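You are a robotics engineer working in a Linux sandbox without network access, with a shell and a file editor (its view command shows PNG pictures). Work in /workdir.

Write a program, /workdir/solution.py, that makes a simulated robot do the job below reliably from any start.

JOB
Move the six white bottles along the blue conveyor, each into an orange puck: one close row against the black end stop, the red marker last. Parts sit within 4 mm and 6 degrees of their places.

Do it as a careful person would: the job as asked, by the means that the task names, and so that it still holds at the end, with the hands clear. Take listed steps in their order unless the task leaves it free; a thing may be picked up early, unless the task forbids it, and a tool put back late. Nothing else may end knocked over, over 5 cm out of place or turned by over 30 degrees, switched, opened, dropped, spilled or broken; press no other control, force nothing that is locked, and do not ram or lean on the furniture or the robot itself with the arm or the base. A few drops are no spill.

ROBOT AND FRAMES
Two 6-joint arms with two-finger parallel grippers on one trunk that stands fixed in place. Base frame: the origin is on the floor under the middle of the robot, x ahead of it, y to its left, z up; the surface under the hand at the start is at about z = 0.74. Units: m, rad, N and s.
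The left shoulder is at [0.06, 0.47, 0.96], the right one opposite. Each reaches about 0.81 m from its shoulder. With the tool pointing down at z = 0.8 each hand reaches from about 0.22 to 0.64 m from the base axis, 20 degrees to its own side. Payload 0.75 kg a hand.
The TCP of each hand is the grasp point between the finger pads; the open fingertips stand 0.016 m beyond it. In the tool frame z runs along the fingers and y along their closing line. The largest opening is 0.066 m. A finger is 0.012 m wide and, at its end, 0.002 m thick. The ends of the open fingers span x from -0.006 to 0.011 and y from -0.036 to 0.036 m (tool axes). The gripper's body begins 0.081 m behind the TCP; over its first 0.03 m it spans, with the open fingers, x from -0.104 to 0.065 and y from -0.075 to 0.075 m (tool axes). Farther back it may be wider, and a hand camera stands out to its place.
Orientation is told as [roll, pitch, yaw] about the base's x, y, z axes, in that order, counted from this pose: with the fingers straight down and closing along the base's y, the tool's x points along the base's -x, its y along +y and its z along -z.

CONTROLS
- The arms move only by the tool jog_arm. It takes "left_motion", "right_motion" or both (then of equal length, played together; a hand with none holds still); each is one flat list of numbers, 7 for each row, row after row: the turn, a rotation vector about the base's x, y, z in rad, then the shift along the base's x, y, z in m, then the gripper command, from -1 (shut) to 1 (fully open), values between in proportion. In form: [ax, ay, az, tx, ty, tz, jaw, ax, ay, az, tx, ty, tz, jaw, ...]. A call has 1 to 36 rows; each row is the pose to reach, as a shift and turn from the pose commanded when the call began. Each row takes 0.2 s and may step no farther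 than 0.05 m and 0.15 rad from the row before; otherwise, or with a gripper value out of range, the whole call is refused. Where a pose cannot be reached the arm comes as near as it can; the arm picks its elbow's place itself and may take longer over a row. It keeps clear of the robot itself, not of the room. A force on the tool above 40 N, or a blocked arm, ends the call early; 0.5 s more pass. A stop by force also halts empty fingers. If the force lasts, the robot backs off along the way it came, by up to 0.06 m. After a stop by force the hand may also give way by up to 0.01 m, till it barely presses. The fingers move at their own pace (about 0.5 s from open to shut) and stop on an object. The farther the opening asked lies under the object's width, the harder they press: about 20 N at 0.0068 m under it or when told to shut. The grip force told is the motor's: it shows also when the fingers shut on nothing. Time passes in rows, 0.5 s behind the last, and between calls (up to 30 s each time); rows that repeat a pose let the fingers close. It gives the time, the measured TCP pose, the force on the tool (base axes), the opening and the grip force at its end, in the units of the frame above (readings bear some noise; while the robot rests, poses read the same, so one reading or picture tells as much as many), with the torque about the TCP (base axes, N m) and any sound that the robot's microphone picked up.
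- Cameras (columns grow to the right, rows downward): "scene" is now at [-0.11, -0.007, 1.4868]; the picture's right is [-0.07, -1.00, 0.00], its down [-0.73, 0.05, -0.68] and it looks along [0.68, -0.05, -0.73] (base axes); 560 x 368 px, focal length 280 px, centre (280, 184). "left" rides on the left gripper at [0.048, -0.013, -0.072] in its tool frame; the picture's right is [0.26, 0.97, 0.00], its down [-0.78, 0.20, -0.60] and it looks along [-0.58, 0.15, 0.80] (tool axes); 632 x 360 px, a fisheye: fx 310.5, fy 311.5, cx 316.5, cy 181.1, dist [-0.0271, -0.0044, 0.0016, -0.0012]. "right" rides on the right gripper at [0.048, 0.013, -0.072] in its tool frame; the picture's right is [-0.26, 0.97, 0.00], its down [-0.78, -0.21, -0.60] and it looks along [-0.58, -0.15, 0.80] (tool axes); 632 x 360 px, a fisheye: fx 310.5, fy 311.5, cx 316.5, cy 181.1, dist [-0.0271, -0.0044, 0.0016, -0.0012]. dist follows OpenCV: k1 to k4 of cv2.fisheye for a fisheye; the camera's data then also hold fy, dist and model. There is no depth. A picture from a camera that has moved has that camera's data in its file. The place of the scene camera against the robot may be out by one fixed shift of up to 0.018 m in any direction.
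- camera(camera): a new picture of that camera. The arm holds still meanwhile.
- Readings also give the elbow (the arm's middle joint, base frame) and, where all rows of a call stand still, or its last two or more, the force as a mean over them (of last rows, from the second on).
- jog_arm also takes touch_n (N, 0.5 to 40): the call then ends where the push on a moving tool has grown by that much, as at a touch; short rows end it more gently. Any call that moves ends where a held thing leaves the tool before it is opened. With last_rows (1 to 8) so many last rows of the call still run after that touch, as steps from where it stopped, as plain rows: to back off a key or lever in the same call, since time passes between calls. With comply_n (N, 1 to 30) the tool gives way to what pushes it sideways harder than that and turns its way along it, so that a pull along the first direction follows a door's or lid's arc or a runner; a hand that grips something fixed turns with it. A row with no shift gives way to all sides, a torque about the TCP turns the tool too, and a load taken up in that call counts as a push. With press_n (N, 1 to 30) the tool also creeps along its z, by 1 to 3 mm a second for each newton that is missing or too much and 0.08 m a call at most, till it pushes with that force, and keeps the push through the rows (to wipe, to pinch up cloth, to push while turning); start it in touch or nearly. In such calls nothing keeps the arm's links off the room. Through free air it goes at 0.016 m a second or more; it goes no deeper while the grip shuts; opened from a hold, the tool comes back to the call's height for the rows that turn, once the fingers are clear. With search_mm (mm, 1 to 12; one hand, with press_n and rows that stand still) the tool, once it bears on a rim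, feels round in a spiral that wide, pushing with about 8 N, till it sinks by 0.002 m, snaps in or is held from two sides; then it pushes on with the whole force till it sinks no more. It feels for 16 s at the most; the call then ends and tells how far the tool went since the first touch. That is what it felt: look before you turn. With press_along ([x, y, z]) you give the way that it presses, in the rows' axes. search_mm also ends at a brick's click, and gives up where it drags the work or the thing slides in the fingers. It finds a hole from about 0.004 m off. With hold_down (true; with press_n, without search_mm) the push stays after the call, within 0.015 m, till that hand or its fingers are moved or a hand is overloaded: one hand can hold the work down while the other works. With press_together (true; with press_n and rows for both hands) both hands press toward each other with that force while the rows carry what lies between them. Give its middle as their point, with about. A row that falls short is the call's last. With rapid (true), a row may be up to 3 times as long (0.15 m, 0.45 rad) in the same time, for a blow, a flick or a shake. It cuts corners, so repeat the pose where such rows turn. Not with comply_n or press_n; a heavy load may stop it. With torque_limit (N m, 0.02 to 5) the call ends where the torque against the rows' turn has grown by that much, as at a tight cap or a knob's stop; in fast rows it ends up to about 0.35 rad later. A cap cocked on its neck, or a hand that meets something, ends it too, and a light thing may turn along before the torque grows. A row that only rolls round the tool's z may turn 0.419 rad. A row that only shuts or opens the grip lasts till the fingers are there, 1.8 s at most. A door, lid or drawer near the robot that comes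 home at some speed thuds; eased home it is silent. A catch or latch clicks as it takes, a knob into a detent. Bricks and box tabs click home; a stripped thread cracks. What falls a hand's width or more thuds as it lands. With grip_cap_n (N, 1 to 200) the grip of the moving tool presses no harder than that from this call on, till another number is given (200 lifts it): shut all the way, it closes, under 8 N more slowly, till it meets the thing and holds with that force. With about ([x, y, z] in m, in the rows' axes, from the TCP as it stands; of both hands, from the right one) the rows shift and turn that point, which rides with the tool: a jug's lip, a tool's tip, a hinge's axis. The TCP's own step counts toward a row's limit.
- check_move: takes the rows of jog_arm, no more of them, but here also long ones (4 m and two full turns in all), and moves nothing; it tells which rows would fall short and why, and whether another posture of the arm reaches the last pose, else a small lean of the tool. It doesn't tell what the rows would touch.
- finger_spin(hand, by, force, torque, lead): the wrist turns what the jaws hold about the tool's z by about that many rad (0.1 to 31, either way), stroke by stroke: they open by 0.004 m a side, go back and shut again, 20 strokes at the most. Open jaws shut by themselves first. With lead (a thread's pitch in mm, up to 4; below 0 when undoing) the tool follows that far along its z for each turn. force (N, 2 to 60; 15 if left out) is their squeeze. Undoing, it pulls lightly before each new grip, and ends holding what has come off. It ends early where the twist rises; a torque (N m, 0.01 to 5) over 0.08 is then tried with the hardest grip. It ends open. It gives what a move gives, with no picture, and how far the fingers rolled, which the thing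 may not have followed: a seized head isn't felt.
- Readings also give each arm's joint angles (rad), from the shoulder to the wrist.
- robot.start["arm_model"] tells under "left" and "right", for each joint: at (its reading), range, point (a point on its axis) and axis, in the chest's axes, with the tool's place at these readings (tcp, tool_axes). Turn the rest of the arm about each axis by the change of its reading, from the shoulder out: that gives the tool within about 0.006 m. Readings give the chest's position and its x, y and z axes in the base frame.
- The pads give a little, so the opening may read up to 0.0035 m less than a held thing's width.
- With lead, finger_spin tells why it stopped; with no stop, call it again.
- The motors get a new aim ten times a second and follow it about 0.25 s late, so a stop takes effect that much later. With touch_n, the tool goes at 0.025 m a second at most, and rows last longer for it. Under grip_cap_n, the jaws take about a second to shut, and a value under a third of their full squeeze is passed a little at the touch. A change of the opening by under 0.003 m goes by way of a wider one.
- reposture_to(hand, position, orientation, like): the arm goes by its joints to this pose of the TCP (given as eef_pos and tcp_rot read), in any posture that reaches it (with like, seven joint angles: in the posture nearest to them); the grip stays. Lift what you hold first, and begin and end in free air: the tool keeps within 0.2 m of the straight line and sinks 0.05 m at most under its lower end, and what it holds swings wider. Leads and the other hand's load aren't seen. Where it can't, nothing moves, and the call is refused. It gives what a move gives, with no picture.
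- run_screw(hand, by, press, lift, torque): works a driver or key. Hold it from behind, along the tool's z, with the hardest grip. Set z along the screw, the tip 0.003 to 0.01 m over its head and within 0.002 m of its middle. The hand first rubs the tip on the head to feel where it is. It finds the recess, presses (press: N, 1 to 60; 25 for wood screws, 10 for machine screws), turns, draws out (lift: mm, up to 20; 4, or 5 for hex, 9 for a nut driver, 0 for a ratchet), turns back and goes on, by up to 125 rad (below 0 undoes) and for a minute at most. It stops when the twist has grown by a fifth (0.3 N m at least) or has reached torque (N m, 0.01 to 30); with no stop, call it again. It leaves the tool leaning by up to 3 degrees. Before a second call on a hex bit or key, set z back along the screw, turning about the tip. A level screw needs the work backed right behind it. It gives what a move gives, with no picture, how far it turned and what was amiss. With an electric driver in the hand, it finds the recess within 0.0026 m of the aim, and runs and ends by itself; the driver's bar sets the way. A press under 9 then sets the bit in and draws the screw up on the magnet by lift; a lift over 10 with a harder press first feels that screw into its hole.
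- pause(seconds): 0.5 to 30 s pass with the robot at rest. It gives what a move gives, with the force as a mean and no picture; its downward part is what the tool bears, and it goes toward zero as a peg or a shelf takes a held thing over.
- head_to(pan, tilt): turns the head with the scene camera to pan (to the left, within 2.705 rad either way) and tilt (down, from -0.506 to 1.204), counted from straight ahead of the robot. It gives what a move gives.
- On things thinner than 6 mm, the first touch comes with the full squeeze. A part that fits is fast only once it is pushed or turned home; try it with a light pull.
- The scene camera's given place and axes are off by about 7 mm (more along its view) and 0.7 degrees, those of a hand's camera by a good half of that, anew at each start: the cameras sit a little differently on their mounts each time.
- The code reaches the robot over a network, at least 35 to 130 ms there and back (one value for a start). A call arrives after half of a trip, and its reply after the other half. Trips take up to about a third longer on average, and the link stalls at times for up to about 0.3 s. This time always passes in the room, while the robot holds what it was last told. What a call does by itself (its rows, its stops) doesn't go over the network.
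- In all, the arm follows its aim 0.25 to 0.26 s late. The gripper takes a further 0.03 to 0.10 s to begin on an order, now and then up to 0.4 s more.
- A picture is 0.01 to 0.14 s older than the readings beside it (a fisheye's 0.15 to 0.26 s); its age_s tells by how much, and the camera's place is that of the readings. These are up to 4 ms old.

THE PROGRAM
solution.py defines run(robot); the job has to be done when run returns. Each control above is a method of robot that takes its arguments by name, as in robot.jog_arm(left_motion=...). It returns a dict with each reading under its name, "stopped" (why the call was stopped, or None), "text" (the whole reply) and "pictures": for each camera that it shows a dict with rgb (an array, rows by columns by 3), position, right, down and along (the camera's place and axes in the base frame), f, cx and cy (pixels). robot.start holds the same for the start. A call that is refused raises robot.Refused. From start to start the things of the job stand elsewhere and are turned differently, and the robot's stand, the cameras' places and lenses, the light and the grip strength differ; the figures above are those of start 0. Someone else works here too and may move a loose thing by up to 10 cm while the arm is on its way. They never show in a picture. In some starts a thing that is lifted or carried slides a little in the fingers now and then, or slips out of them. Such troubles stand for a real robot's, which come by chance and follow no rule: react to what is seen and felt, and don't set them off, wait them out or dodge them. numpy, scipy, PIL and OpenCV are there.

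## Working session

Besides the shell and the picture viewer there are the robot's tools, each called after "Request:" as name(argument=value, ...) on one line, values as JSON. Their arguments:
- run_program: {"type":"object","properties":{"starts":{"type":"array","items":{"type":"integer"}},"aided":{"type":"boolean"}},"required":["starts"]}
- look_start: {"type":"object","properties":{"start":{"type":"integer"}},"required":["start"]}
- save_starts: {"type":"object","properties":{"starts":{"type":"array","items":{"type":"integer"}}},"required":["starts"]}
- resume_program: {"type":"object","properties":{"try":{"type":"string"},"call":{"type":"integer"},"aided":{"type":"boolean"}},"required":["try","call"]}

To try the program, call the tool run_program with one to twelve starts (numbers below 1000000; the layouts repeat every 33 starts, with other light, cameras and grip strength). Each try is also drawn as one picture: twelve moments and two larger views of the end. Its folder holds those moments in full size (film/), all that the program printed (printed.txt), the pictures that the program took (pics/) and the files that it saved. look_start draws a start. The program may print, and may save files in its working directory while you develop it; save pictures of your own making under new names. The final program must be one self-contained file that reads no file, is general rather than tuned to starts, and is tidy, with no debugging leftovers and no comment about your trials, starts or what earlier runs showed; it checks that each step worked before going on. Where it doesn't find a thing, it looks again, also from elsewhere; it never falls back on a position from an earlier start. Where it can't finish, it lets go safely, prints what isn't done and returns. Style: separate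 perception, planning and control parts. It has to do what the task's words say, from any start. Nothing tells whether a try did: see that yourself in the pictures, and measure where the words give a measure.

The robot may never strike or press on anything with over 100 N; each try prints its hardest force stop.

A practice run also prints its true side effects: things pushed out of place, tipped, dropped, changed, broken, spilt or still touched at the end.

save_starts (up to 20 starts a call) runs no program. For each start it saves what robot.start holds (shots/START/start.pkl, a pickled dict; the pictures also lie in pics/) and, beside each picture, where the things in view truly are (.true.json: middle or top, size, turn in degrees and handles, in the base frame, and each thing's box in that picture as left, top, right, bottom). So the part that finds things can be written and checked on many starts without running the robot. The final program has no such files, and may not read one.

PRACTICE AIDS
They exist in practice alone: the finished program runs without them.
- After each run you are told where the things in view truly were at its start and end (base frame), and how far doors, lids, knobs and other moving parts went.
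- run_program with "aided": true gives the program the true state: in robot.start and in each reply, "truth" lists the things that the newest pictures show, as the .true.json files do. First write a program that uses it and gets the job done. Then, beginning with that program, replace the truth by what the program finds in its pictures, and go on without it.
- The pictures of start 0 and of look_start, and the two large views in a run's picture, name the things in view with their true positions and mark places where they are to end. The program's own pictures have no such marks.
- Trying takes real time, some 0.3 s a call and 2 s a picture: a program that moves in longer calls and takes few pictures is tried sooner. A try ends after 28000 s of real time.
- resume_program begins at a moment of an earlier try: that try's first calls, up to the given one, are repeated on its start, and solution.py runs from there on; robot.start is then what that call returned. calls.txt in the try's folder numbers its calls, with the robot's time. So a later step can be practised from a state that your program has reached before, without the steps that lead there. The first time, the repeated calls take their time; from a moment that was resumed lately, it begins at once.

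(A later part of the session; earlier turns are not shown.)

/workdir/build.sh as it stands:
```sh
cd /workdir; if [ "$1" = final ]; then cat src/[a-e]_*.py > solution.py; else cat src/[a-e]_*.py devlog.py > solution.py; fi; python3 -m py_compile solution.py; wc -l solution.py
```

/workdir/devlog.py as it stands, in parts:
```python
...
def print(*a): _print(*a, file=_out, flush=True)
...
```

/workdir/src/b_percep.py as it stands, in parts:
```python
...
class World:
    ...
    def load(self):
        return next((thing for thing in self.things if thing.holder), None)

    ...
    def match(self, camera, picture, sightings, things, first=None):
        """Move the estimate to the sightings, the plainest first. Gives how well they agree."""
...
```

View /workdir/runs/022_start49/film.png

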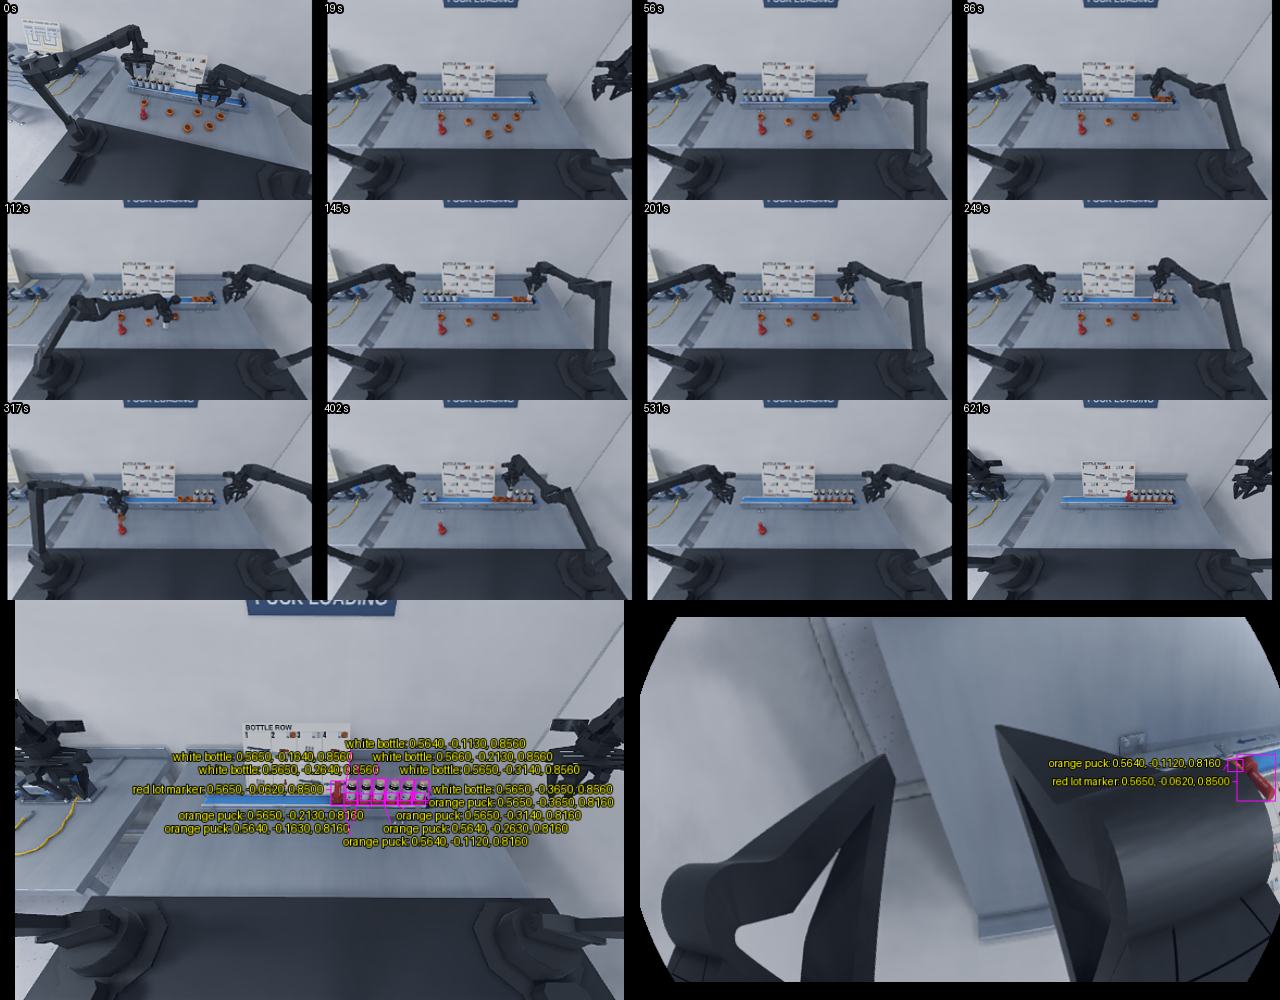

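View /workdir/start0/pics/000_scene.png

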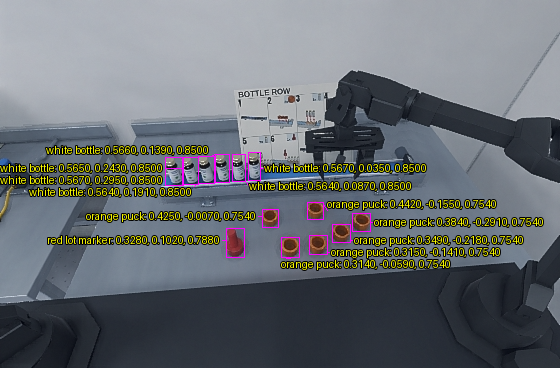

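```bash
cd /workdir && python3 t28.py 022_start67 022_start71 2>&1 | tail -8; grep -n -E "Trouble|STOPPED|LOCATE|RIGHT|ROW|SHIFT" runs/022_start67/out.txt runs/022_start71/out.txt runs/022_start49/out.txt | cut -c1-260; ls start0 start0/pics
```

```text
022_start71
0.4 0.6  |                 |                 |                 |   1   5.4 -19.7 |                
0.6 0.7  |                 |                 |   5  -0.5  -4.8 |                 |                
0.7 0.8  |                 |   6  -0.8   2.9 |  14  -5.2  11.4 |   7  -9.9  22.2 |                
0.8 0.9  |                 |   8  -1.7   2.2 |   9  -0.8   1.2 |   9   1.3   0.7 |                
0.9 1.1  |  18  -0.7   3.5 |  21   1.4  -3.3 |                 |   9  -3.3   2.8 |                
1.1 1.4  |  23   0.7   2.7 |   7   1.3  -5.9 |   5  -2.2   2.4 |   2   2.1   2.9 |                
1.4 2.2  |   9  -2.9   2.0 |   3   3.2   3.1 |   4   2.0   7.3 |   2   4.9   6.6 |                
runs/022_start67/out.txt:36:   STOPPED 49 stopped in row 10 (right hand): the held thing left the tool; the commanded pose is now the measured one
runs/022_start67/out.txt:37:Trouble: the right arm stopped in row 10 (right hand): the held thing left the tool; the commanded pose is now the measured one
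runs/022_start67/out.txt:41:   LOCATE puck 6  lean 0 57 58 true [465, -76, 754] t0 err [3.5, 7.6, -0.0]
runs/022_start67/out.txt:132:Trouble: puck 1 is not where it was
runs/022_start67/out.txt:203:   STOPPED 244 stopped in row 8 (left hand): the held thing left the tool; the commanded pose is now the measured one
runs/022_start67/out.txt:204:Trouble: the left arm stopped in row 8 (left hand): the held thing left the tool; the commanded pose is now the measured one
runs/022_start67/out.txt:208:   LOCATE bottle 6  lean 0 68 72 true [613, 391, 850] t0 err [3.6, 9.3, 0.2]
runs/022_start67/out.txt:278:   ROW [[0.9, 0.7], [-0.3, 0.7], [0.4, -0.0], [-0.9, 1.5], [-1.0, 1.4], [-1.4, 1.0], [0.1, 0.7]] [[0.9, 0.6], [0.2, 0.1], [0.9, -0.7], [-0.6, 0.7], [-0.7, 0.7], [-1.4, 0.7]]
runs/022_start71/out.txt:135:Trouble: puck 5 is not where it was
runs/022_start71/out.txt:213:   STOPPED 252 stopped in row 11 (left hand): the held thing left the tool; the commanded pose is now the measured one
runs/022_start71/out.txt:214:Trouble: the left arm stopped in row 11 (left hand): the held thing left the tool; the commanded pose is now the measured one
runs/022_start71/out.txt:218:   LOCATE bottle 3  lean 0 65 72 true [565, 338, 850] t0 err [0.8, -4.4, 0.2]
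runs/022_start71/out.txt:298:   ROW [[0.1, -0.1], [-0.1, 0.6], [-0.0, 0.8], [-0.7, 0.3], [-0.0, 0.3], [0.5, 1.3], [-0.0, 1.1]] [[0.5, -0.5], [0.2, 0.3], [0.1, 0.4], [0.4, 0.4], [0.1, 0.1], [1.4, 0.3]]
runs/022_start49/out.txt:273:   ROW [[0.1, 0.3], [-0.4, 1.3], [-0.7, 1.4], [0.1, 1.6], [-1.1, 2.3], [-1.4, 1.5], [0.2, 2.1]] [[0.5, -0.2], [0.4, 1.0], [0.2, 0.7], [1.2, 1.1], [0.0, 1.5], [-0.7, 0.9]]
runs/022_start49/out.txt:274:335 SHIFT bottle 6 ('right', 0.06)
runs/022_start49/out.txt:288:   ROW [[0.3, 0.2], [-0.3, 1.2], [-0.6, 1.2], [0.1, 1.6], [-0.8, 0.7], [-1.3, 1.4], [0.2, 1.8]] [[0.6, -0.2], [0.5, 1.0], [0.3, 0.7], [1.3, 1.1], [0.3, -0.0], [-0.7, 0.9]]
start0:
pics

start0/pics:
000_left.json
000_left.png
000_right.json
000_right.png
000_scene.json
000_scene.png
```

```bash
cd /workdir && ls shots | head -40; ls shots/0 shots/0/pics; python3 -c "
import json,glob
ks=set();ns=set()
for f in glob.glob('shots/*/pics/*.true.json'):
    d=json.load(open(f))
    L=d if isinstance(d,list) else d.get('things',d)
    if isinstance(d,dict): ks|={'TOP:'+k for k in d}
    for x in L:
        ks|=set(x); ns.add(x['name'])
print(ks,ns)
d=json.load(open('shots/0/pics/000_scene.true.json'));print(json.dumps(d)[:900])
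"; ls v | head -80; ls pics | head
```

```text
0
1
10
11
2
3
4
5
6
7
8
9
shots/0:
pics
start.pkl

shots/0/pics:
000_left.json
000_left.png
000_left.true.json
000_right.json
000_right.png
000_right.true.json
000_scene.json
000_scene.png
000_scene.true.json
{'TOP:time_s', 'tilt', 'TOP:things', 'yaw', 'centre', 'name', 'foot_top_z', 'size', 'box'} {'leaflet', 'red lot marker', 'white bottle', 'orange puck'}
{"time_s": 0.0, "things": [{"name": "orange puck", "centre": [0.384, -0.291, 0.754], "size": [0.05, 0.05, 0.028], "yaw": 86.0, "tilt": 0, "foot_top_z": [0.74, 0.768], "box": [352, 213, 370, 231]}, {"name": "white bottle", "centre": [0.567, 0.035, 0.85], "size": [0.035, 0.035, 0.096], "yaw": -62.0, "tilt": 0, "foot_top_z": [0.802, 0.898], "box": [248, 152, 260, 180]}, {"name": "orange puck", "centre": [0.442, -0.155, 0.754], "size": [0.05, 0.05, 0.028], "yaw": 56.0, "tilt": 0, "foot_top_z": [0.74, 0.768], "box": [307, 202, 323, 219]}, {"name": "white bottle", "centre": [0.564, 0.087, 0.85], "size": [0.035, 0.035, 0.096], "yaw": -53.0, "tilt": 0, "foot_top_z": [0.802, 0.898], "box": [232, 154, 245, 181]}, {"name": "orange puck", "centre": [0.349, -0.218, 0.754], "size": [0.05, 0.05, 0.028], "yaw": -86.0, "tilt": 0, "foot_top_z": [0.74, 0.768], "box": [332, 224, 350, 242]}, {"name": "white 
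004_start2a.png
004_start2b.png
004_start7a.png
004_start7b.png
005_start2a.png
005_start2b.png
a.png
b.png
card.pkl
stopviews.pkl
t20.txt
t20a.txt
t20b.txt
```

```bash
cd /workdir && grep -l "card" *.py; for f in $(grep -l "card.pkl" *.py); do echo "== $f"; cat $f | head -60; done
```

```text
solution.py
```

```bash
cd /workdir && ls -la v; python3 -c "
import pickle
d=pickle.load(open('v/card.pkl','rb'));print(type(d), len(d))
x=d[0] if isinstance(d,(list,tuple)) else d
print(type(x), x.keys() if isinstance(x,dict) else [type(y) for y in x])
"; ls runs | head -30
```

```text
total 22520
drwxr-xr-x  2 agent agent    4096 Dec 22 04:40 .
drwxr-xr-x 15 agent agent    4096 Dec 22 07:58 ..
-rw-r--r--  1 agent agent 3157197 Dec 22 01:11 004_start2a.png
-rw-r--r--  1 agent agent 2751546 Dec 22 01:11 004_start2b.png
-rw-r--r--  1 agent agent 3018759 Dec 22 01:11 004_start7a.png
-rw-r--r--  1 agent agent 2562481 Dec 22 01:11 004_start7b.png
-rw-r--r--  1 agent agent 3023290 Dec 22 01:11 005_start2a.png
-rw-r--r--  1 agent agent  263688 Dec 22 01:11 005_start2b.png
-rw-r--r--  1 agent agent 1134934 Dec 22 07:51 a.png
-rw-r--r--  1 agent agent 1065928 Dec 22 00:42 b.png
-rw-r--r--  1 agent agent 1912716 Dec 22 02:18 card.pkl
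-rw-r--r--  1 agent agent 4099284 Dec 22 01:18 stopviews.pkl
-rw-r--r--  1 agent agent   17564 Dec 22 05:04 t20.txt
-rw-r--r--  1 agent agent    6013 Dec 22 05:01 t20a.txt
-rw-r--r--  1 agent agent   11551 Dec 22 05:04 t20b.txt
<class 'list'> 2
<class 'numpy.ndarray'> [<class 'numpy.ndarray'>, <class 'numpy.ndarray'>, <class 'numpy.ndarray'>, <class 'numpy.ndarray'>, <class 'numpy.ndarray'>, <class 'numpy.ndarray'>, <class 'numpy.ndarray'>, <class 'numpy.ndarray'>, <class 'numpy.ndarray'>, <class 'numpy.ndarray'>, <class 'numpy.ndarray'>, <class 'numpy.ndarray'>, <class 'numpy.ndarray'>, <class 'numpy.ndarray'>, <class 'numpy.ndarray'>, <class 'numpy.ndarray'>, <class 'numpy.ndarray'>, <class 'numpy.ndarray'>, <class 'numpy.ndarray'>, <class 'numpy.ndarray'>, <class 'numpy.ndarray'>, <class 'numpy.ndarray'>, <class 'numpy.ndarray'>, <class 'numpy.ndarray'>, <class 'numpy.ndarray'>, <class 'numpy.ndarray'>, <class 'numpy.ndarray'>, <class 'numpy.ndarray'>, <class 'numpy.ndarray'>, <class 'numpy.ndarray'>, <class 'numpy.ndarray'>, <class 'numpy.ndarray'>, <class 'numpy.ndarray'>, <class 'numpy.ndarray'>, <class 'numpy.ndarray'>, <class 'numpy.ndarray'>, <class 'numpy.ndarray'>, <class 'numpy.ndarray'>, <class 'numpy.ndarray'>, <class 'numpy.ndarray'>, <class 'numpy.ndarray'>, <class 'numpy.ndarray'>, <class 'numpy.ndarray'>, <class 'numpy.ndarray'>, <class 'numpy.ndarray'>, <class 'numpy.ndarray'>, <class 'numpy.ndarray'>, <class 'numpy.ndarray'>, <class 'numpy.ndarray'>, <class 'numpy.ndarray'>, <class 'numpy.ndarray'>, <class 'numpy.ndarray'>, <class 'numpy.ndarray'>, <class 'numpy.ndarray'>, <class 'numpy.ndarray'>, <class 'numpy.ndarray'>, <class 'numpy.ndarray'>, <class 'numpy.ndarray'>, <class 'numpy.ndarray'>, <class 'numpy.ndarray'>, <class 'numpy.ndarray'>, <class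 'numpy.ndarray'>, <class 'numpy.ndarray'>, <class 'numpy.ndarray'>, <class 'numpy.ndarray'>, <class 'numpy.ndarray'>, <class 'numpy.ndarray'>, <class 'numpy.ndarray'>, <class 'numpy.ndarray'>, <class 'numpy.ndarray'>, <class 'numpy.ndarray'>, <class 'numpy.ndarray'>, <class 'numpy.ndarray'>, <class 'numpy.ndarray'>, <class 'numpy.ndarray'>, <class 'numpy.ndarray'>, <class 'numpy.ndarray'>, <class 'numpy.ndarray'>, <class 'numpy.ndarray'>, <class 'numpy.ndarray'>, <class 'numpy.ndarray'>, <class 'numpy.ndarray'>, <class 'numpy.ndarray'>, <class 'numpy.ndarray'>, <class 'numpy.ndarray'>, <class 'numpy.ndarray'>, <class 'numpy.ndarray'>, <class 'numpy.ndarray'>, <class 'numpy.ndarray'>, <class 'numpy.ndarray'>, <class 'numpy.ndarray'>, <class 'numpy.ndarray'>, <class 'numpy.ndarray'>, <class 'numpy.ndarray'>, <class 'numpy.ndarray'>, <class 'numpy.ndarray'>, <class 'numpy.ndarray'>, <class 'numpy.ndarray'>, <class 'numpy.ndarray'>, <class 'numpy.ndarray'>, <class 'numpy.ndarray'>, <class 'numpy.ndarray'>, <class 'numpy.ndarray'>, <class 'numpy.ndarray'>, <class 'numpy.ndarray'>, <class 'numpy.ndarray'>, <class 'numpy.ndarray'>, <class 'numpy.ndarray'>, <class 'numpy.ndarray'>, <class 'numpy.ndarray'>, <class 'numpy.ndarray'>, <class 'numpy.ndarray'>, <class 'numpy.ndarray'>, <class 'numpy.ndarray'>, <class 'numpy.ndarray'>, <class 'numpy.ndarray'>, <class 'numpy.ndarray'>, <class 'numpy.ndarray'>, <class 'numpy.ndarray'>, <class 'numpy.ndarray'>, <class 'numpy.ndarray'>, <class 'numpy.ndarray'>, <class 'numpy.ndarray'>, <class 'numpy.ndarray'>, <class 'numpy.ndarray'>, <class 'numpy.ndarray'>, <class 'numpy.ndarray'>, <class 'numpy.ndarray'>, <class 'numpy.ndarray'>, <class 'numpy.ndarray'>, <class 'numpy.ndarray'>, <class 'numpy.ndarray'>, <class 'numpy.ndarray'>, <class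 'numpy.ndarray'>, <class 'numpy.ndarray'>, <class 'numpy.ndarray'>, <class 'numpy.ndarray'>, <class 'numpy.ndarray'>, <class 'numpy.ndarray'>, <class 'numpy.ndarray'>, <class 'numpy.ndarray'>, <class 'numpy.ndarray'>, <class 'numpy.ndarray'>, <class 'numpy.ndarray'>, <class 'numpy.ndarray'>, <class 'numpy.ndarray'>, <class 'numpy.ndarray'>, <class 'numpy.ndarray'>, <class 'numpy.ndarray'>, <class 'numpy.ndarray'>, <class 'numpy.ndarray'>, <class 'numpy.ndarray'>, <class 'numpy.ndarray'>, <class 'numpy.ndarray'>, <class 'numpy.ndarray'>, <class 'numpy.ndarray'>, <class 'numpy.ndarray'>, <class 'numpy.ndarray'>, <class 'numpy.ndarray'>, <class 'numpy.ndarray'>, <class 'numpy.ndarray'>, <class 'numpy.ndarray'>, <class 'numpy.ndarray'>, <class 'numpy.ndarray'>, <class 'numpy.ndarray'>, <class 'numpy.ndarray'>, <class 'numpy.ndarray'>, <class 'numpy.ndarray'>, <class 'numpy.ndarray'>, <class 'numpy.ndarray'>, <class 'numpy.ndarray'>, <class 'numpy.ndarray'>, <class 'numpy.ndarray'>, <class 'numpy.ndarray'>, <class 'numpy.ndarray'>, <class 'numpy.ndarray'>, <class 'numpy.ndarray'>, <class 'numpy.ndarray'>, <class 'numpy.ndarray'>, <class 'numpy.ndarray'>, <class 'numpy.ndarray'>, <class 'numpy.ndarray'>, <class 'numpy.ndarray'>, <class 'numpy.ndarray'>, <class 'numpy.ndarray'>, <class 'numpy.ndarray'>, <class 'numpy.ndarray'>, <class 'numpy.ndarray'>, <class 'numpy.ndarray'>, <class 'numpy.ndarray'>, <class 'numpy.ndarray'>, <class 'numpy.ndarray'>, <class 'numpy.ndarray'>, <class 'numpy.ndarray'>, <class 'numpy.ndarray'>, <class 'numpy.ndarray'>, <class 'numpy.ndarray'>, <class 'numpy.ndarray'>, <class 'numpy.ndarray'>, <class 'numpy.ndarray'>, <class 'numpy.ndarray'>, <class 'numpy.ndarray'>, <class 'numpy.ndarray'>, <class 'numpy.ndarray'>, <class 'numpy.ndarray'>, <class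 'numpy.ndarray'>, <class 'numpy.ndarray'>, <class 'numpy.ndarray'>, <class 'numpy.ndarray'>, <class 'numpy.ndarray'>, <class 'numpy.ndarray'>, <class 'numpy.ndarray'>, <class 'numpy.ndarray'>, <class 'numpy.ndarray'>, <class 'numpy.ndarray'>, <class 'numpy.ndarray'>, <class 'numpy.ndarray'>, <class 'numpy.ndarray'>, <class 'numpy.ndarray'>, <class 'numpy.ndarray'>, <class 'numpy.ndarray'>, <class 'numpy.ndarray'>, <class 'numpy.ndarray'>, <class 'numpy.ndarray'>, <class 'numpy.ndarray'>, <class 'numpy.ndarray'>, <class 'numpy.ndarray'>, <class 'numpy.ndarray'>, <class 'numpy.ndarray'>, <class 'numpy.ndarray'>, <class 'numpy.ndarray'>, <class 'numpy.ndarray'>, <class 'numpy.ndarray'>, <class 'numpy.ndarray'>, <class 'numpy.ndarray'>, <class 'numpy.ndarray'>, <class 'numpy.ndarray'>, <class 'numpy.ndarray'>, <class 'numpy.ndarray'>, <class 'numpy.ndarray'>, <class 'numpy.ndarray'>, <class 'numpy.ndarray'>, <class 'numpy.ndarray'>, <class 'numpy.ndarray'>, <class 'numpy.ndarray'>, <class 'numpy.ndarray'>, <class 'numpy.ndarray'>, <class 'numpy.ndarray'>, <class 'numpy.ndarray'>, <class 'numpy.ndarray'>]
002_start1
003_start0
004_start2
004_start7
005_start2
006_start1
006_start2
006_start5
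007_start2
008_start0
008_start1
008_start2
008_start3
008_start5
008_start6
009_start0
009_start1
009_start2
009_start3
009_start5
009_start6
009_start8
009_start9
010_start0
011_start12
011_start13
011_start14
011_start15
011_start16
011_start17
```

```bash
cd /workdir && python3 -c "
import pickle,cv2,numpy as np
d=pickle.load(open('v/card.pkl','rb'));print([x.shape for x in d],d[0].dtype)
im=np.vstack([x if x.dtype==np.uint8 else np.clip(x,0,255).astype(np.uint8) for x in d])
cv2.imwrite('v/a.png',cv2.resize(im,None,fx=1.5,fy=1.5,interpolation=cv2.INTER_CUBIC))
"
```

```text
[(250, 1275, 3), (250, 1275, 3)] uint8
```

View /workdir/v/a.png

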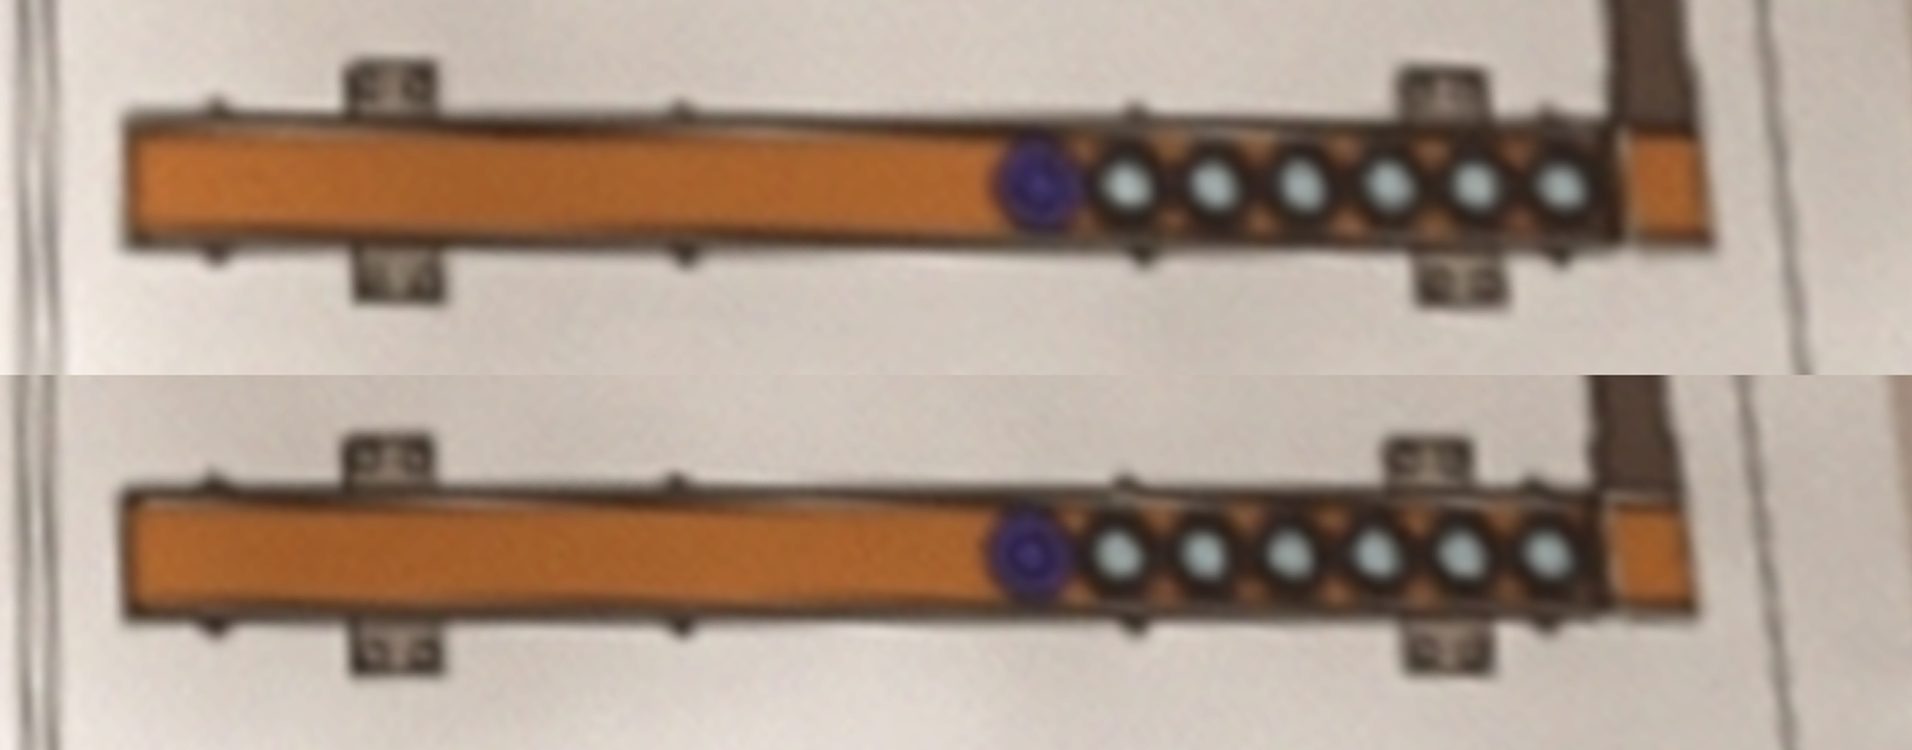

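```bash
cd /workdir && cat > t35.py <<'E'
import sys,glob,pickle,numpy as np,ast,re
rows=[]
for run in sys.argv[1:]:
  for d in sorted(glob.glob(f'/workdir/runs/{run}_*'),key=lambda s:int(s.split('start')[1])):
    L=pickle.load(open(d+'/log.pkl','rb'))
    R=[l for l in open(d+'/out.txt') if 'ROW' in l]
    if not R: continue
    a,b=re.match(r'\s*ROW (\[\[.*?\]\]) (\[\[.*\]\])',R[-1]).groups(); a=np.array(ast.literal_eval(a)); b=np.array(ast.literal_eval(b))
    # truth from the last four pictures
    T={}
    for n,k,r in [x for x in L if x[0]=='camera'][-4:]:
        for x in r.get('truth') or []:
            T[(x['name'],round(x['centre'][1]*1000))]=np.array(x['centre'])*1000
    P=sorted([v for (n,_),v in T.items() if n in('orange puck','red lot marker')],key=lambda v:v[1])
    B=sorted([v for (n,_),v in T.items() if n=='white bottle'],key=lambda v:v[1])
    if len(P)!=7 or len(B)!=6: print(d,len(P),len(B)); continue
    P=np.array(P);B=np.array(B); stop=round((P[0,1]-25+490)/50)*50-490; x0=round((P[0,0]-565)/50)*50+565
    k=np.arange(7); tp=P[:,1]-stop-25-50*k; tb=B[:,1]-stop-25-50*k[:6]
    est=a[:,1]+0.8+0.35*k
    print(d.split('/')[-1][:11].ljust(12),'true',tp.round().astype(int),'x',(P[:,0]-x0).round().astype(int),'B',tb.round().astype(int),'est',est.round(1),len(R))
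    rows.append(np.r_[tp,est-tp,tb,P[:,0]-x0,B[:,0]-x0,a[:,0]-(P[:,0]-x0)])
rows=np.array(rows); np.set_printoptions(linewidth=200,precision=1,suppress=True)
for n,s in (('puck along',slice(0,7)),('est-true',slice(7,14)),('bottle along',slice(14,20)),('puck x',slice(20,27)),('bottle x',slice(27,33)),('est x err',slice(33,40))):
    print(n.ljust(13),'mean',rows[:,s].mean(0),'sd',rows[:,s].std(0),'min',rows[:,s].min(0),'max',rows[:,s].max(0))
E
python3 t35.py 021 022
```

```text
021_start33  true [0 1 1 2 3 3 3] x [ 1  1  1  1 -1 -1  0] B [0 1 0 1 2 2] est [0.8 1.8 1.4 2.6 3.6 4.  4. ] 1
021_start34  true [ 0 -1  1  1  0  0 -1] x [ 0 -1  0  0  0 -1  2] B [-1 -1  1  0  0 -1] est [0.4 0.5 2.8 2.6 2.5 2.2 2.1] 1
021_start35  true [1 1 1 1 2 2 2] x [ 2 -1  0  0  0  0  2] B [0 0 0 1 1 1] est [1.8 1.8 1.8 2.4 3.6 3.4 3.7] 1
021_start36  true [0 2 2 2 1 1 0] x [ 0 -1  0  0 -1  0  2] B [0 2 2 1 0 1] est [0.8 2.8 2.6 2.8 2.6 2.8 2.7] 1
021_start37  true [0 0 1 0 1 1 0] x [0 1 1 0 1 1 0] B [-1  0  0  0  1  1] est [0.7 1.2 2.2 2.  3.5 2.8 3. ] 1
021_start38  true [-1  1  1  2  3  2  3] x [ 1 -1  0  0  1  1  1] B [0 1 1 1 2 3] est [0.1 2.2 1.9 2.6 3.6 3.6 4.9] 4
021_start39  true [1 1 1 1 1 0 0] x [ 0  0  0  1 -1 -1  1] B [1 0 1 1 0 0] est [2.  1.8 2.4 2.6 2.7 2.4 2.6] 1
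021_start40  true [-1 -1 -2  0 -1 -1  2] x [1 1 1 1 0 0 2] B [-1 -1 -2 -1 -1 -2] est [0.3 0.  0.1 1.6 1.3 1.2 4.6] 2
021_start41  true [1 1 2 1 2 2 1] x [ 0 -1 -1 -1 -1 -1  2] B [1 1 2 1 2 1] est [1.4 1.8 2.8 2.2 3.1 3.  2.8] 1
021_start42  true [0 1 1 1 2 1 1] x [ 0 -1  1  0  1  0  0] B [0 1 1 2 2 1] est [0.5 2.  2.2 2.6 3.4 2.8 3.6] 2
021_start43  true [1 1 1 2 2 1 2] x [ 0  0 -1  1 -1  1  0] B [0 0 1 2 2 2] est [1.8 1.8 2.  4.  3.7 3.6 5.2] 2
021_start44  true [ 0 -1 -1  2  2  1  1] x [-1  0  0  1  0  0  0] B [-1 -1 -1  1  1  1] est [0.7 0.2 0.7 3.4 3.5 3.6 3.6] 1
022_start45  true [0 1 1 2 3 2 2] x [ 0  0  0  1  0 -1  0] B [-1  1  1  1  3  2] est [0.5 1.6 1.6 3.  4.1 3.6 3.7] 1
022_start46  true [1 1 1 1 1 1 0] x [ 1  1  0 -1  1 -1  1] B [0 1 1 0 0 0] est [1.6 1.8 2.  2.6 2.3 2.6 2.3] 1
022_start47  true [0 1 0 0 2 2 2] x [2 0 1 1 0 1 1] B [-1  0  0  0  2  1] est [0.5 1.8 1.3 1.3 3.1 2.8 3.4] 1
022_start48  true [0 0 0 1 2 2 2] x [-1  0 -1 -1 -1  0  1] B [0 0 0 1 1 1] est [0.8 1.2 1.5 1.8 3.8 3.4 4.5] 1
022_start49  true [0 1 2 2 2 3 3] x [ 0  0 -1  0 -1 -1  0] B [0 1 1 2 1 2] est [1.  2.4 2.7 3.4 2.9 4.  4.7] 2
022_start50  true [1 1 1 1 0 0 0] x [0 0 1 0 1 1 1] B [1 0 0 0 0 0] est [1.8 2.  1.8 2.2 2.  2.  2.6] 1
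022_start51  true [1 1 2 1 1 1 1] x [0 0 0 1 0 0 0] B [0 1 1 1 1 1] est [1.8 2.2 2.9 2.6 2.6 2.6 3.6] 1
022_start52  true [0 1 1 3 3 3 2] x [0 1 0 2 0 0 0] B [0 1 1 3 2 3] est [0.3 1.8 1.6 3.6 3.5 3.6 3.4] 1
022_start67  true [1 1 0 2 2 1 1] x [ 1  0  0 -1 -1 -1  0] B [ 0  0 -1  1  1  1] est [1.5 1.8 1.5 3.4 3.6 3.6 3.6] 1
022_start71  true [0 1 1 1 1 2 2] x [0 0 0 0 0 1 0] B [-1  1  1  1  1  1] est [0.7 1.8 2.3 2.2 2.5 3.8 4. ] 1
022_start73  true [ 0 -1  0  0  2  1  1] x [ 1  0  1  0  0  0 -1] B [-1 -1  0  0  1  0] est [1.2 1.  1.5 2.2 4.1 3.6 4.6] 1
022_start74  true [1 1 1 1 1 0 1] x [-1 -1 -1 -1 -1 -1 -1] B [1 1 1 0 1 0] est [1.5 1.8 2.1 1.6 2.  1.8 2.6] 1
puck along    mean [0.3 0.6 0.8 1.2 1.6 1.3 1.3] sd [0.6 0.8 0.9 0.8 1.  1.  1.1] min [-1. -1. -2.  0. -1. -1. -1.] max [1. 2. 2. 3. 3. 3. 3.]
est-true      mean [0.7 1.  1.1 1.3 1.5 1.7 2.3] sd [0.3 0.3 0.4 0.5 0.5 0.6 0.6] min [0.3 0.6 0.4 0.5 0.5 0.5 1. ] max [1.3 2.  2.1 2.1 2.5 2.7 3.6]
bottle along  mean [-0.2  0.4  0.5  0.8  1.1  0.9] sd [0.7 0.8 0.9 0.8 0.9 1.1] min [-1. -1. -2. -1. -1. -2.] max [1. 2. 2. 3. 3. 3.]
puck x        mean [ 0.3 -0.1  0.1  0.2 -0.2 -0.1  0.6] sd [0.8 0.7 0.7 0.8 0.7 0.8 0.9] min [-1. -1. -1. -1. -1. -1. -1.] max [2. 1. 1. 2. 1. 1. 2.]
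bottle x      mean [ 0.3  0.1  0.2  0.  -0.2 -0.1] sd [0.7 0.6 0.6 0.7 0.7 0.8] min [-1. -1. -1. -1. -2. -2.] max [2. 1. 1. 1. 1. 1.]
est x err     mean [-0.  -0.1 -0.1 -0.2 -0.2 -0.2  0.1] sd [0.4 0.4 0.3 0.3 0.4 0.4 0.3] min [-0.6 -0.8 -0.7 -0.8 -0.9 -0.9 -0.5] max [1.1 0.6 0.6 0.4 0.5 0.7 0.9]
```

```bash
cd /workdir && cp -r src src_022 && sh build.sh final && python3 - <<'E'
import ast,collections,re
s=open('solution.py').read(); t=ast.parse(s)
defs=collections.Counter(); uses=collections.Counter()
for n in ast.walk(t):
    if isinstance(n,(ast.FunctionDef,ast.ClassDef)): defs[n.name]+=1
    elif isinstance(n,ast.Name): (defs if isinstance(n.ctx,ast.Store) else uses)[n.id]+=1
    elif isinstance(n,ast.Attribute): (defs if isinstance(n.ctx,ast.Store) else uses)[n.attr]+=1
    elif isinstance(n,(ast.Import,ast.ImportFrom)):
        for a in n.names: defs[a.asname or a.name]+=1
print('unused',[d for d in defs if not uses[d]])
for f in ast.walk(t):
    if isinstance(f,ast.FunctionDef):
        names={n.id for n in ast.walk(f) if isinstance(n,ast.Name) and isinstance(n.ctx,ast.Load)}
        st={n.id for n in ast.walk(f) if isinstance(n,ast.Name) and isinstance(n.ctx,ast.Store)}|{a.arg for a in f.args.args}
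        u=st-names-{'_','self'}
        if u: print(f.name,u)
attrs={n.attr for n in ast.walk(t) if isinstance(n,ast.Attribute)}
for m in re.finditer(r'namedtuple\("(\w+)", "([^"]+)"',s): print(m[1],[x for x in m[2].split() if x not in attrs])
L=[len(l) for l in s.splitlines()]; print('>120',sum(l>120 for l in L),'>130',sum(l>130 for l in L),max(L))
E
grep -n "part\.\(name\|pixels\|normals\)\|\.normals\|\.pixels" solution.py dv.py snap.py; which pyflakes flake8 black ruff
```

```text
2077 solution.py
unused ['__init__', '__matmul__', '_']
Outline []
Sighting []
Pairing []
Edges ['pixels', 'normals']
Grip []
Carry []
Site []
>120 50 >130 11 142
dv.py:20:        for p,m,sh in zip(e.pixels,e.misfit,e.sharp):which: no pyflakes in (/usr/local/sbin:/usr/local/bin:/usr/sbin:/usr/bin:/sbin:/bin)
which: no flake8 in (/usr/local/sbin:/usr/local/bin:/usr/sbin:/usr/bin:/sbin:/bin)
which: no black in (/usr/local/sbin:/usr/local/bin:/usr/sbin:/usr/bin:/sbin:/bin)
which: no ruff in (/usr/local/sbin:/usr/local/bin:/usr/sbin:/usr/bin:/sbin:/bin)
```

```bash
cd /workdir && cat ed.py; cat dv.py | head -70
```

```text
class Ed:
    def __init__(s,p): s.p='/workdir/'+p; s.s=open(s.p).read()
    def rep(s,a,b):
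        assert s.s.count(a)==1,(s.s.count(a),a); s.s=s.s.replace(a,b); return s
    def between(s,a,b,new):
        assert s.s.count(a)==1,(s.s.count(a),a)
        i=s.s.index(a); j=s.s.index(b,i) if b else len(s.s); s.s=s.s[:i]+new+s.s[j:]; return s
    def __enter__(s): return s
    def __exit__(s,t,*a):
        if t is None: open(s.p,'w').write(s.s)
import os; os.environ["OMP_NUM_THREADS"]=os.environ["OPENBLAS_NUM_THREADS"]="1"
import sys,pickle,json,time,types,numpy as np,cv2
from PIL import Image
np.set_printoptions(suppress=True,precision=1,linewidth=200)
import glob
def rundir(run): return sorted(glob.glob(f'/workdir/runs/{run}*'),key=len)[0]
def load():
    m=types.ModuleType('sol'); sys.modules['sol']=m
    for f in sorted(glob.glob('/workdir/src/[a-e]_*.py')): exec(compile(open(f).read(),f,'exec'),m.__dict__)
    return m
S=load()
def sheet(ims,cols,name='/workdir/v/a.png'):
    h=max(i.shape[0] for i in ims); w=max(i.shape[1] for i in ims); rows=(len(ims)+cols-1)//cols
    W=np.zeros((rows*h,cols*w,3),np.uint8)
    for i,m in enumerate(ims): W[i//cols*h:i//cols*h+m.shape[0],i%cols*w:i%cols*w+m.shape[1]]=m
    Image.fromarray(W).save(name)
def draw(w,cam,data,s=1,owners=None):
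    pic=S.Picture(data); im=cv2.resize(data['rgb'],None,fx=s,fy=s,interpolation=cv2.INTER_CUBIC)
    for e in w.edges(cam,pic,owners or [w.belt]+w.known(),w.belief.mean,2.5):
        for p,m,sh in zip(e.pixels,e.misfit,e.sharp):
            cv2.circle(im,tuple(np.round((p+.5)*s-.5).astype(int).tolist()),0 if s<1.5 else 1,(255,0,255) if not sh else (0,255,0) if abs(m)<1.5 else (255,255,0),-1)
    return im
KIND={'orange puck':'puck','white bottle':'bottle','red lot marker':'marker'}
def errs(w,truth):
    out=[]
    for t in w.known():
        c=[x for x in truth if KIND.get(x['name'])==t.kind]
        if not c: continue
        p=w.pose(t)@[0,0,.014 if t.kind=='puck' else .048]
        d=min((p-np.array(x['centre']) for x in c),key=np.linalg.norm); out.append((t,d))
    return out
def loadlog(run):
    d=rundir(run)
    L=pickle.load(open(d+'/log.pkl','rb'))
    for n,k,r in L:
        if isinstance(r,dict):
            for p in (r.get('pictures') or {}).values(): p['rgb']=cv2.imdecode(np.frombuffer(p['rgb'],np.uint8),1)
    return L
def pics(run,idx,cols=2,s=1):
    L=loadlog(run); ims=[]
    for i in idx:
        im=list(L[i][2]['pictures'].values())[0]['rgb']; im=cv2.resize(im,None,fx=s,fy=s,interpolation=cv2.INTER_AREA if s<1 else cv2.INTER_CUBIC)
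        cv2.putText(im,str(i),(5,20),0,0.7,(255,255,0),2); ims.append(im)
    sheet(ims,cols)
def snaps(run):
    d=rundir(run)
    return pickle.load(open(d+'/snaps.pkl','rb'))
_LC={}
def look(run,i,which=0):
    if run not in _LC: _LC[run]=(pickle.load(open(rundir(run)+'/log.pkl','rb')),snaps(run))
    L,sn=_LC[run]
    _,cam,w=[s for s in sn if s[0]==i][which]
    r=L[i][2]; p=r['pictures'][cam]
    w=pickle.loads(w)
    if not hasattr(w,'aligned'): w.aligned={'left','right'}
    return w,cam,dict(p,rgb=cv2.imdecode(np.frombuffer(p['rgb'],np.uint8),1)),r.get('truth')
def st(w): return ''.join('-' if t.base is None else 'C' if t.confirmed else 'M' if t.missing else '.' for t in w.things)
def label(im,t):
    cv2.putText(im,str(t),(5,20),0,0.6,(255,255,0),2); return im
```

```bash
cd /workdir && for f in src/[a-e]_*.py; do awk -v f=$(basename $f | cut -c1) 'length>120 {print f":"FNR": "$0}' $f; done; cat snap.py | head -50
```

```text
a:214:     return foot[..., 2] + np.min([z * axis[..., 2] - radius * sideways(axis) for radius, *ends in SHAPES[kind] for z in ends], axis=0)
b:78:         peaks = (fall >= np.roll(fall, 1, axis=1)) & (fall >= np.roll(fall, -1, axis=1)) & (nearness <= 1) & self.contains(probes)
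b:82:         offset = offsets[best] + (0.25 * (before - after) / np.minimum(before - 2 * peak + after, -1e-9)).clip(-0.5, 0.5)
b:141:     return (disc_outlines("base", eye) + rim("stem top", "any", eye, STEM_RADIUS, MARKER_HEIGHT, eye[2] < MARKER_HEIGHT, 8)
b:172:             found.append(line("stop top", "dark", (-0.033, y, STOP_HEIGHT), (0.033, y, STOP_HEIGHT), (0, outward, 1.0), 10))
b:179:         for edge, outward, count in ((FINGER_BACK, (-1.0, 0, 0), 14), (FINGER_END, UP, 5), (FINGER_FRONT, (1.0, 0, 0), 14)):
b:188: EDGE_SHIFT = {"puck top": -0.1, "puck foot": -0.8, "puck side": -0.35, "hole": 0.1, "base top": -0.45, "base foot": -0.55,
b:190:               "label side": 0.5, "cap foot": -0.15, "cap side": -0.1, "cap top": -0.5, "rail top": 0.3, "rail foot": 0.0,
b:199: FINGER_SOLIDS = {side: [Solid(corners * (1, side, 1)) for corners in (FINGER_CORNERS, KNUCKLE_CORNERS)] for side in (-1, 1)}
b:231:     "marker": [("red", 1, np.vstack([fan(0.008, z, -90, 90, 2) for z in (0.055, 0.075, 0.092)])), ("red", 1, DISC_INSIDE),
b:247:     places = spots[:, None] + points @ np.stack([mirror * np.cross(across, axes), across, np.broadcast_to(axes, spots.shape)], axis=1)
b:285:     """Poses in which a thing of the kind, lying any way in the region, would look like the picture; the likeliest first."""
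b:298:             places, value, shown = template_values(picture, eye, spots[keep], channel, points, axes[keep], np.where(from_below, sign, 1))
b:301:             score *= ((value if sign > 0 else 1 - value) * shown).sum(axis=1) / np.maximum(shown.sum(axis=1), 0.6 * len(points))
b:600:                    for slide in (0.0, 0.005, 0.009, 0.013) for swing in np.radians([0, -10, 10, -20, 20, -32, 32, -45, 45, -60, 60])]
b:601:         self.try_out(thing, hand, picture, [partial(self.attach, thing, hand, guess, held_doubt(0.003, 0.09)) for guess in guesses])
b:619:             middle = eye.p + (middle - eye.p) * (self.floor(middle) + PUCK_HEIGHT / 2 - eye.p[2]) / (middle[2] - eye.p[2])
b:644:             thing.upset |= not any(length(pose.p - old.p) < 0.012 and length(pose.R[:, 2] - old.R[:, 2]) < 0.2 for old in former)
b:647:         """Fit a thing's outline from each of the guesses, which set its estimate, and keep the best. Whether any fits."""
b:653:             if thing.clear() and thing.support >= least_support and lowest(thing.kind, pose.p, pose.R[:, 2]) > TABLE_Z - 0.008:
b:681:             other.kind == thing.kind and not other.unaccounted() and length(self.middle(other) - self.middle(thing)) < 0.02
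b:730:         hidden = partial(self.hidden, self.screens(camera, [self.belt] + [thing for thing in self.things if thing.holder]), eye)
b:753:             likely = [first] if first else [pair for pair in self.pairings(camera, picture, sightings, things) if pair.surprise < 12]
b:797:         """The thing that an unexplained sighting would be: one close by, a missing one, a new one, or one out of sight."""
b:804:         best = min((thing for thing in self.things if thing.kind == kind and not (thing.confirmed or thing.holder or thing.fallen)),
b:814:         if any(other.fallen and length(self.middle(other) - foot - UP * HEIGHT[thing.kind] / 2) < 0.03 for other in self.things):
b:819:             if other is not thing and not nested and abs(offset[2]) < 0.02 and sideways(offset) < radius + SHAPES[other.kind][0][0] - slack:
b:853:         for (owner, outline, pose, twist, points), use in zip(parts, np.split(shown, np.cumsum([len(p[4]) for p in parts]))):
b:867:             misfit, contrast = picture.find_edges(outline.channel, pixels, normals, np.minimum(3 * spread + 2.5, widest))
c:44:     return Site(world.place_on(puck, UP * PUCK_FLOOR), world.place_on(world.belt, (0.0, slot(index) + 0.0003, PUCK_FLOOR)),
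c:58: CAMERA_POINTS = np.vstack([box_corners((0.039,), (-0.011, 0.011), (-0.066,)), box_corners((0.056,), (-0.011, 0.011), (-0.073,)),
c:59:                            box_corners((0.065,), (-0.011, 0.011), (-0.086,)), box_corners((0.045,), (-0.011, 0.011), (-0.095,))])
c:102:                 outside(np.stack([np.abs(np.abs(x) - RAIL_OUTER) - (RAIL_OUTER - RAIL_INNER), along, z - RAIL_TOP], -1)),
c:156:     """The grip with what speaks against it at the worst station, a foot with its obstacles; None if it is impossible."""
c:163:         gaps = obstacles.distance(np.vstack([pose @ points for pose in (tool, backed_off(tool, 0.015), stand_off(tool))]))
c:168:         snags = sum(sideways(way_in - snag.p).min() < 0.03 and length(tool.turn_to(snag)) < 0.25 for snag in world.snags)
c:201:         source = target and best_grip(world, hand, kind, [(start, obstacles)], tilt, APPROACH_OPENING[kind], top - start[2])
c:266:     """The best end on the table for a carry at this tilt: upright if the tilt allows, else on the thing's side. Or None."""
c:287:             grips = [Grip(2 * (1 + axes[2, 2] + axes[2, 1] ** 2), axes, pose.R[:, 2]) for axes in all_axes if axes[2, 2] < -0.5]
c:331:     """The poses shifted so that the load keeps to the lane or well off the conveyor, and crosses the rail at right angles."""
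c:338:     way = world.pose(world.belt) @ np.transpose([np.interp(np.linspace(0, marks[-1], len(poses)), marks, row) for row in corners.T])
c:371:     marks = np.r_[0, np.cumsum([max(length(b.p - a.p), length(a.turn_to(b)) / 4, 1e-9) for a, b in zip(corners, corners[1:])])]
d:79:             rows = [np.r_[self.aim.turn_to(aim), aim.p - self.aim.p, 2 * self.opening / MAX_OPENING - 1] for aim in part]
d:107:         slopes = 1e5 * weights * [self.world.tool_at(self.hand, self.joints + 1e-5 * axis) @ point - here for axis in wrist]
d:186:             if all(thing in before and length(world.pose(thing).p - before[thing]) < 0.002 for thing in world.standing()):
d:341:         points = np.vstack([arm.tool @ hand_points(arm.hand, MAX_OPENING), self.world.pose(load) @ load_points(load.kind)])
e:52:         for hand, side, own_end in (("left", 1, (belt @ (-0.03, 0.66, 0.0), 0.5, 0.24)), ("right", -1, (belt @ (0.0, 0.03, 0.0), -1.2, 0.2))):
e:121:         """The next of these things to take: one in the row's way, else from the table, and as near the stop as may be."""
e:157:         off = [index for index, piece in enumerate(pieces) if any(self.misplacement(part, index) > PLACE_TOLERANCE for part in piece)]
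e:240:         print("Not done: " + "; ".join(left) + "." if left else "Done: six bottles in pucks and the marker stand in a close row.")
import os; os.environ["OMP_NUM_THREADS"]=os.environ["OPENBLAS_NUM_THREADS"]="1"
# replays a run with its own solution.py; saves the world before each look
import sys,os,types,copy,pickle,glob,numpy as np,cv2
def loadlog(d):
    L=pickle.load(open(d+'/log.pkl','rb'))
    return L
def dec(r):
    r=dict(r)
    if r.get('pictures'): r['pictures']={c:dict(p,rgb=cv2.imdecode(np.frombuffer(p['rgb'],np.uint8),1)) for c,p in r['pictures'].items()}
    return r
class Replay:
    class Refused(Exception): pass
    def __init__(s,L): s.L=L; s.i=0; s.start=dec(L[0][2])
    def __getattr__(s,name):
        def call(**kw):
            s.i+=1
            if s.i>=len(s.L) or s.L[s.i][0]!=name: raise SystemExit('diverged at %d'%s.i)
            r=s.L[s.i][2]
            if isinstance(r,str): raise s.Refused(r)
            return dec(r)
        return call
for run in sys.argv[1:]:
    d=glob.glob(f'/workdir/runs/{run}*')[0]
    os.makedirs('/tmp/rp'+run,exist_ok=True); os.chdir('/tmp/rp'+run)
    m=types.ModuleType('sol'); sys.modules['sol']=m
    exec(compile(open(d+'/solution.py').read(),'solution.py','exec'),m.__dict__)
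    R=Replay(loadlog(d)); snaps=[]
    f=m.World.observe
    def g(w,cam,pic,*a,**k):
        snaps.append((R.i,cam,pickle.dumps(w)))
        return f(w,cam,pic,*a,**k)
    m.World.observe=g
    try: m.run(R)
    except SystemExit as e: print(e)
    pickle.dump(snaps,open(d+'/snaps.pkl','wb')); print(run,len(snaps),R.i,len(R.L))
```

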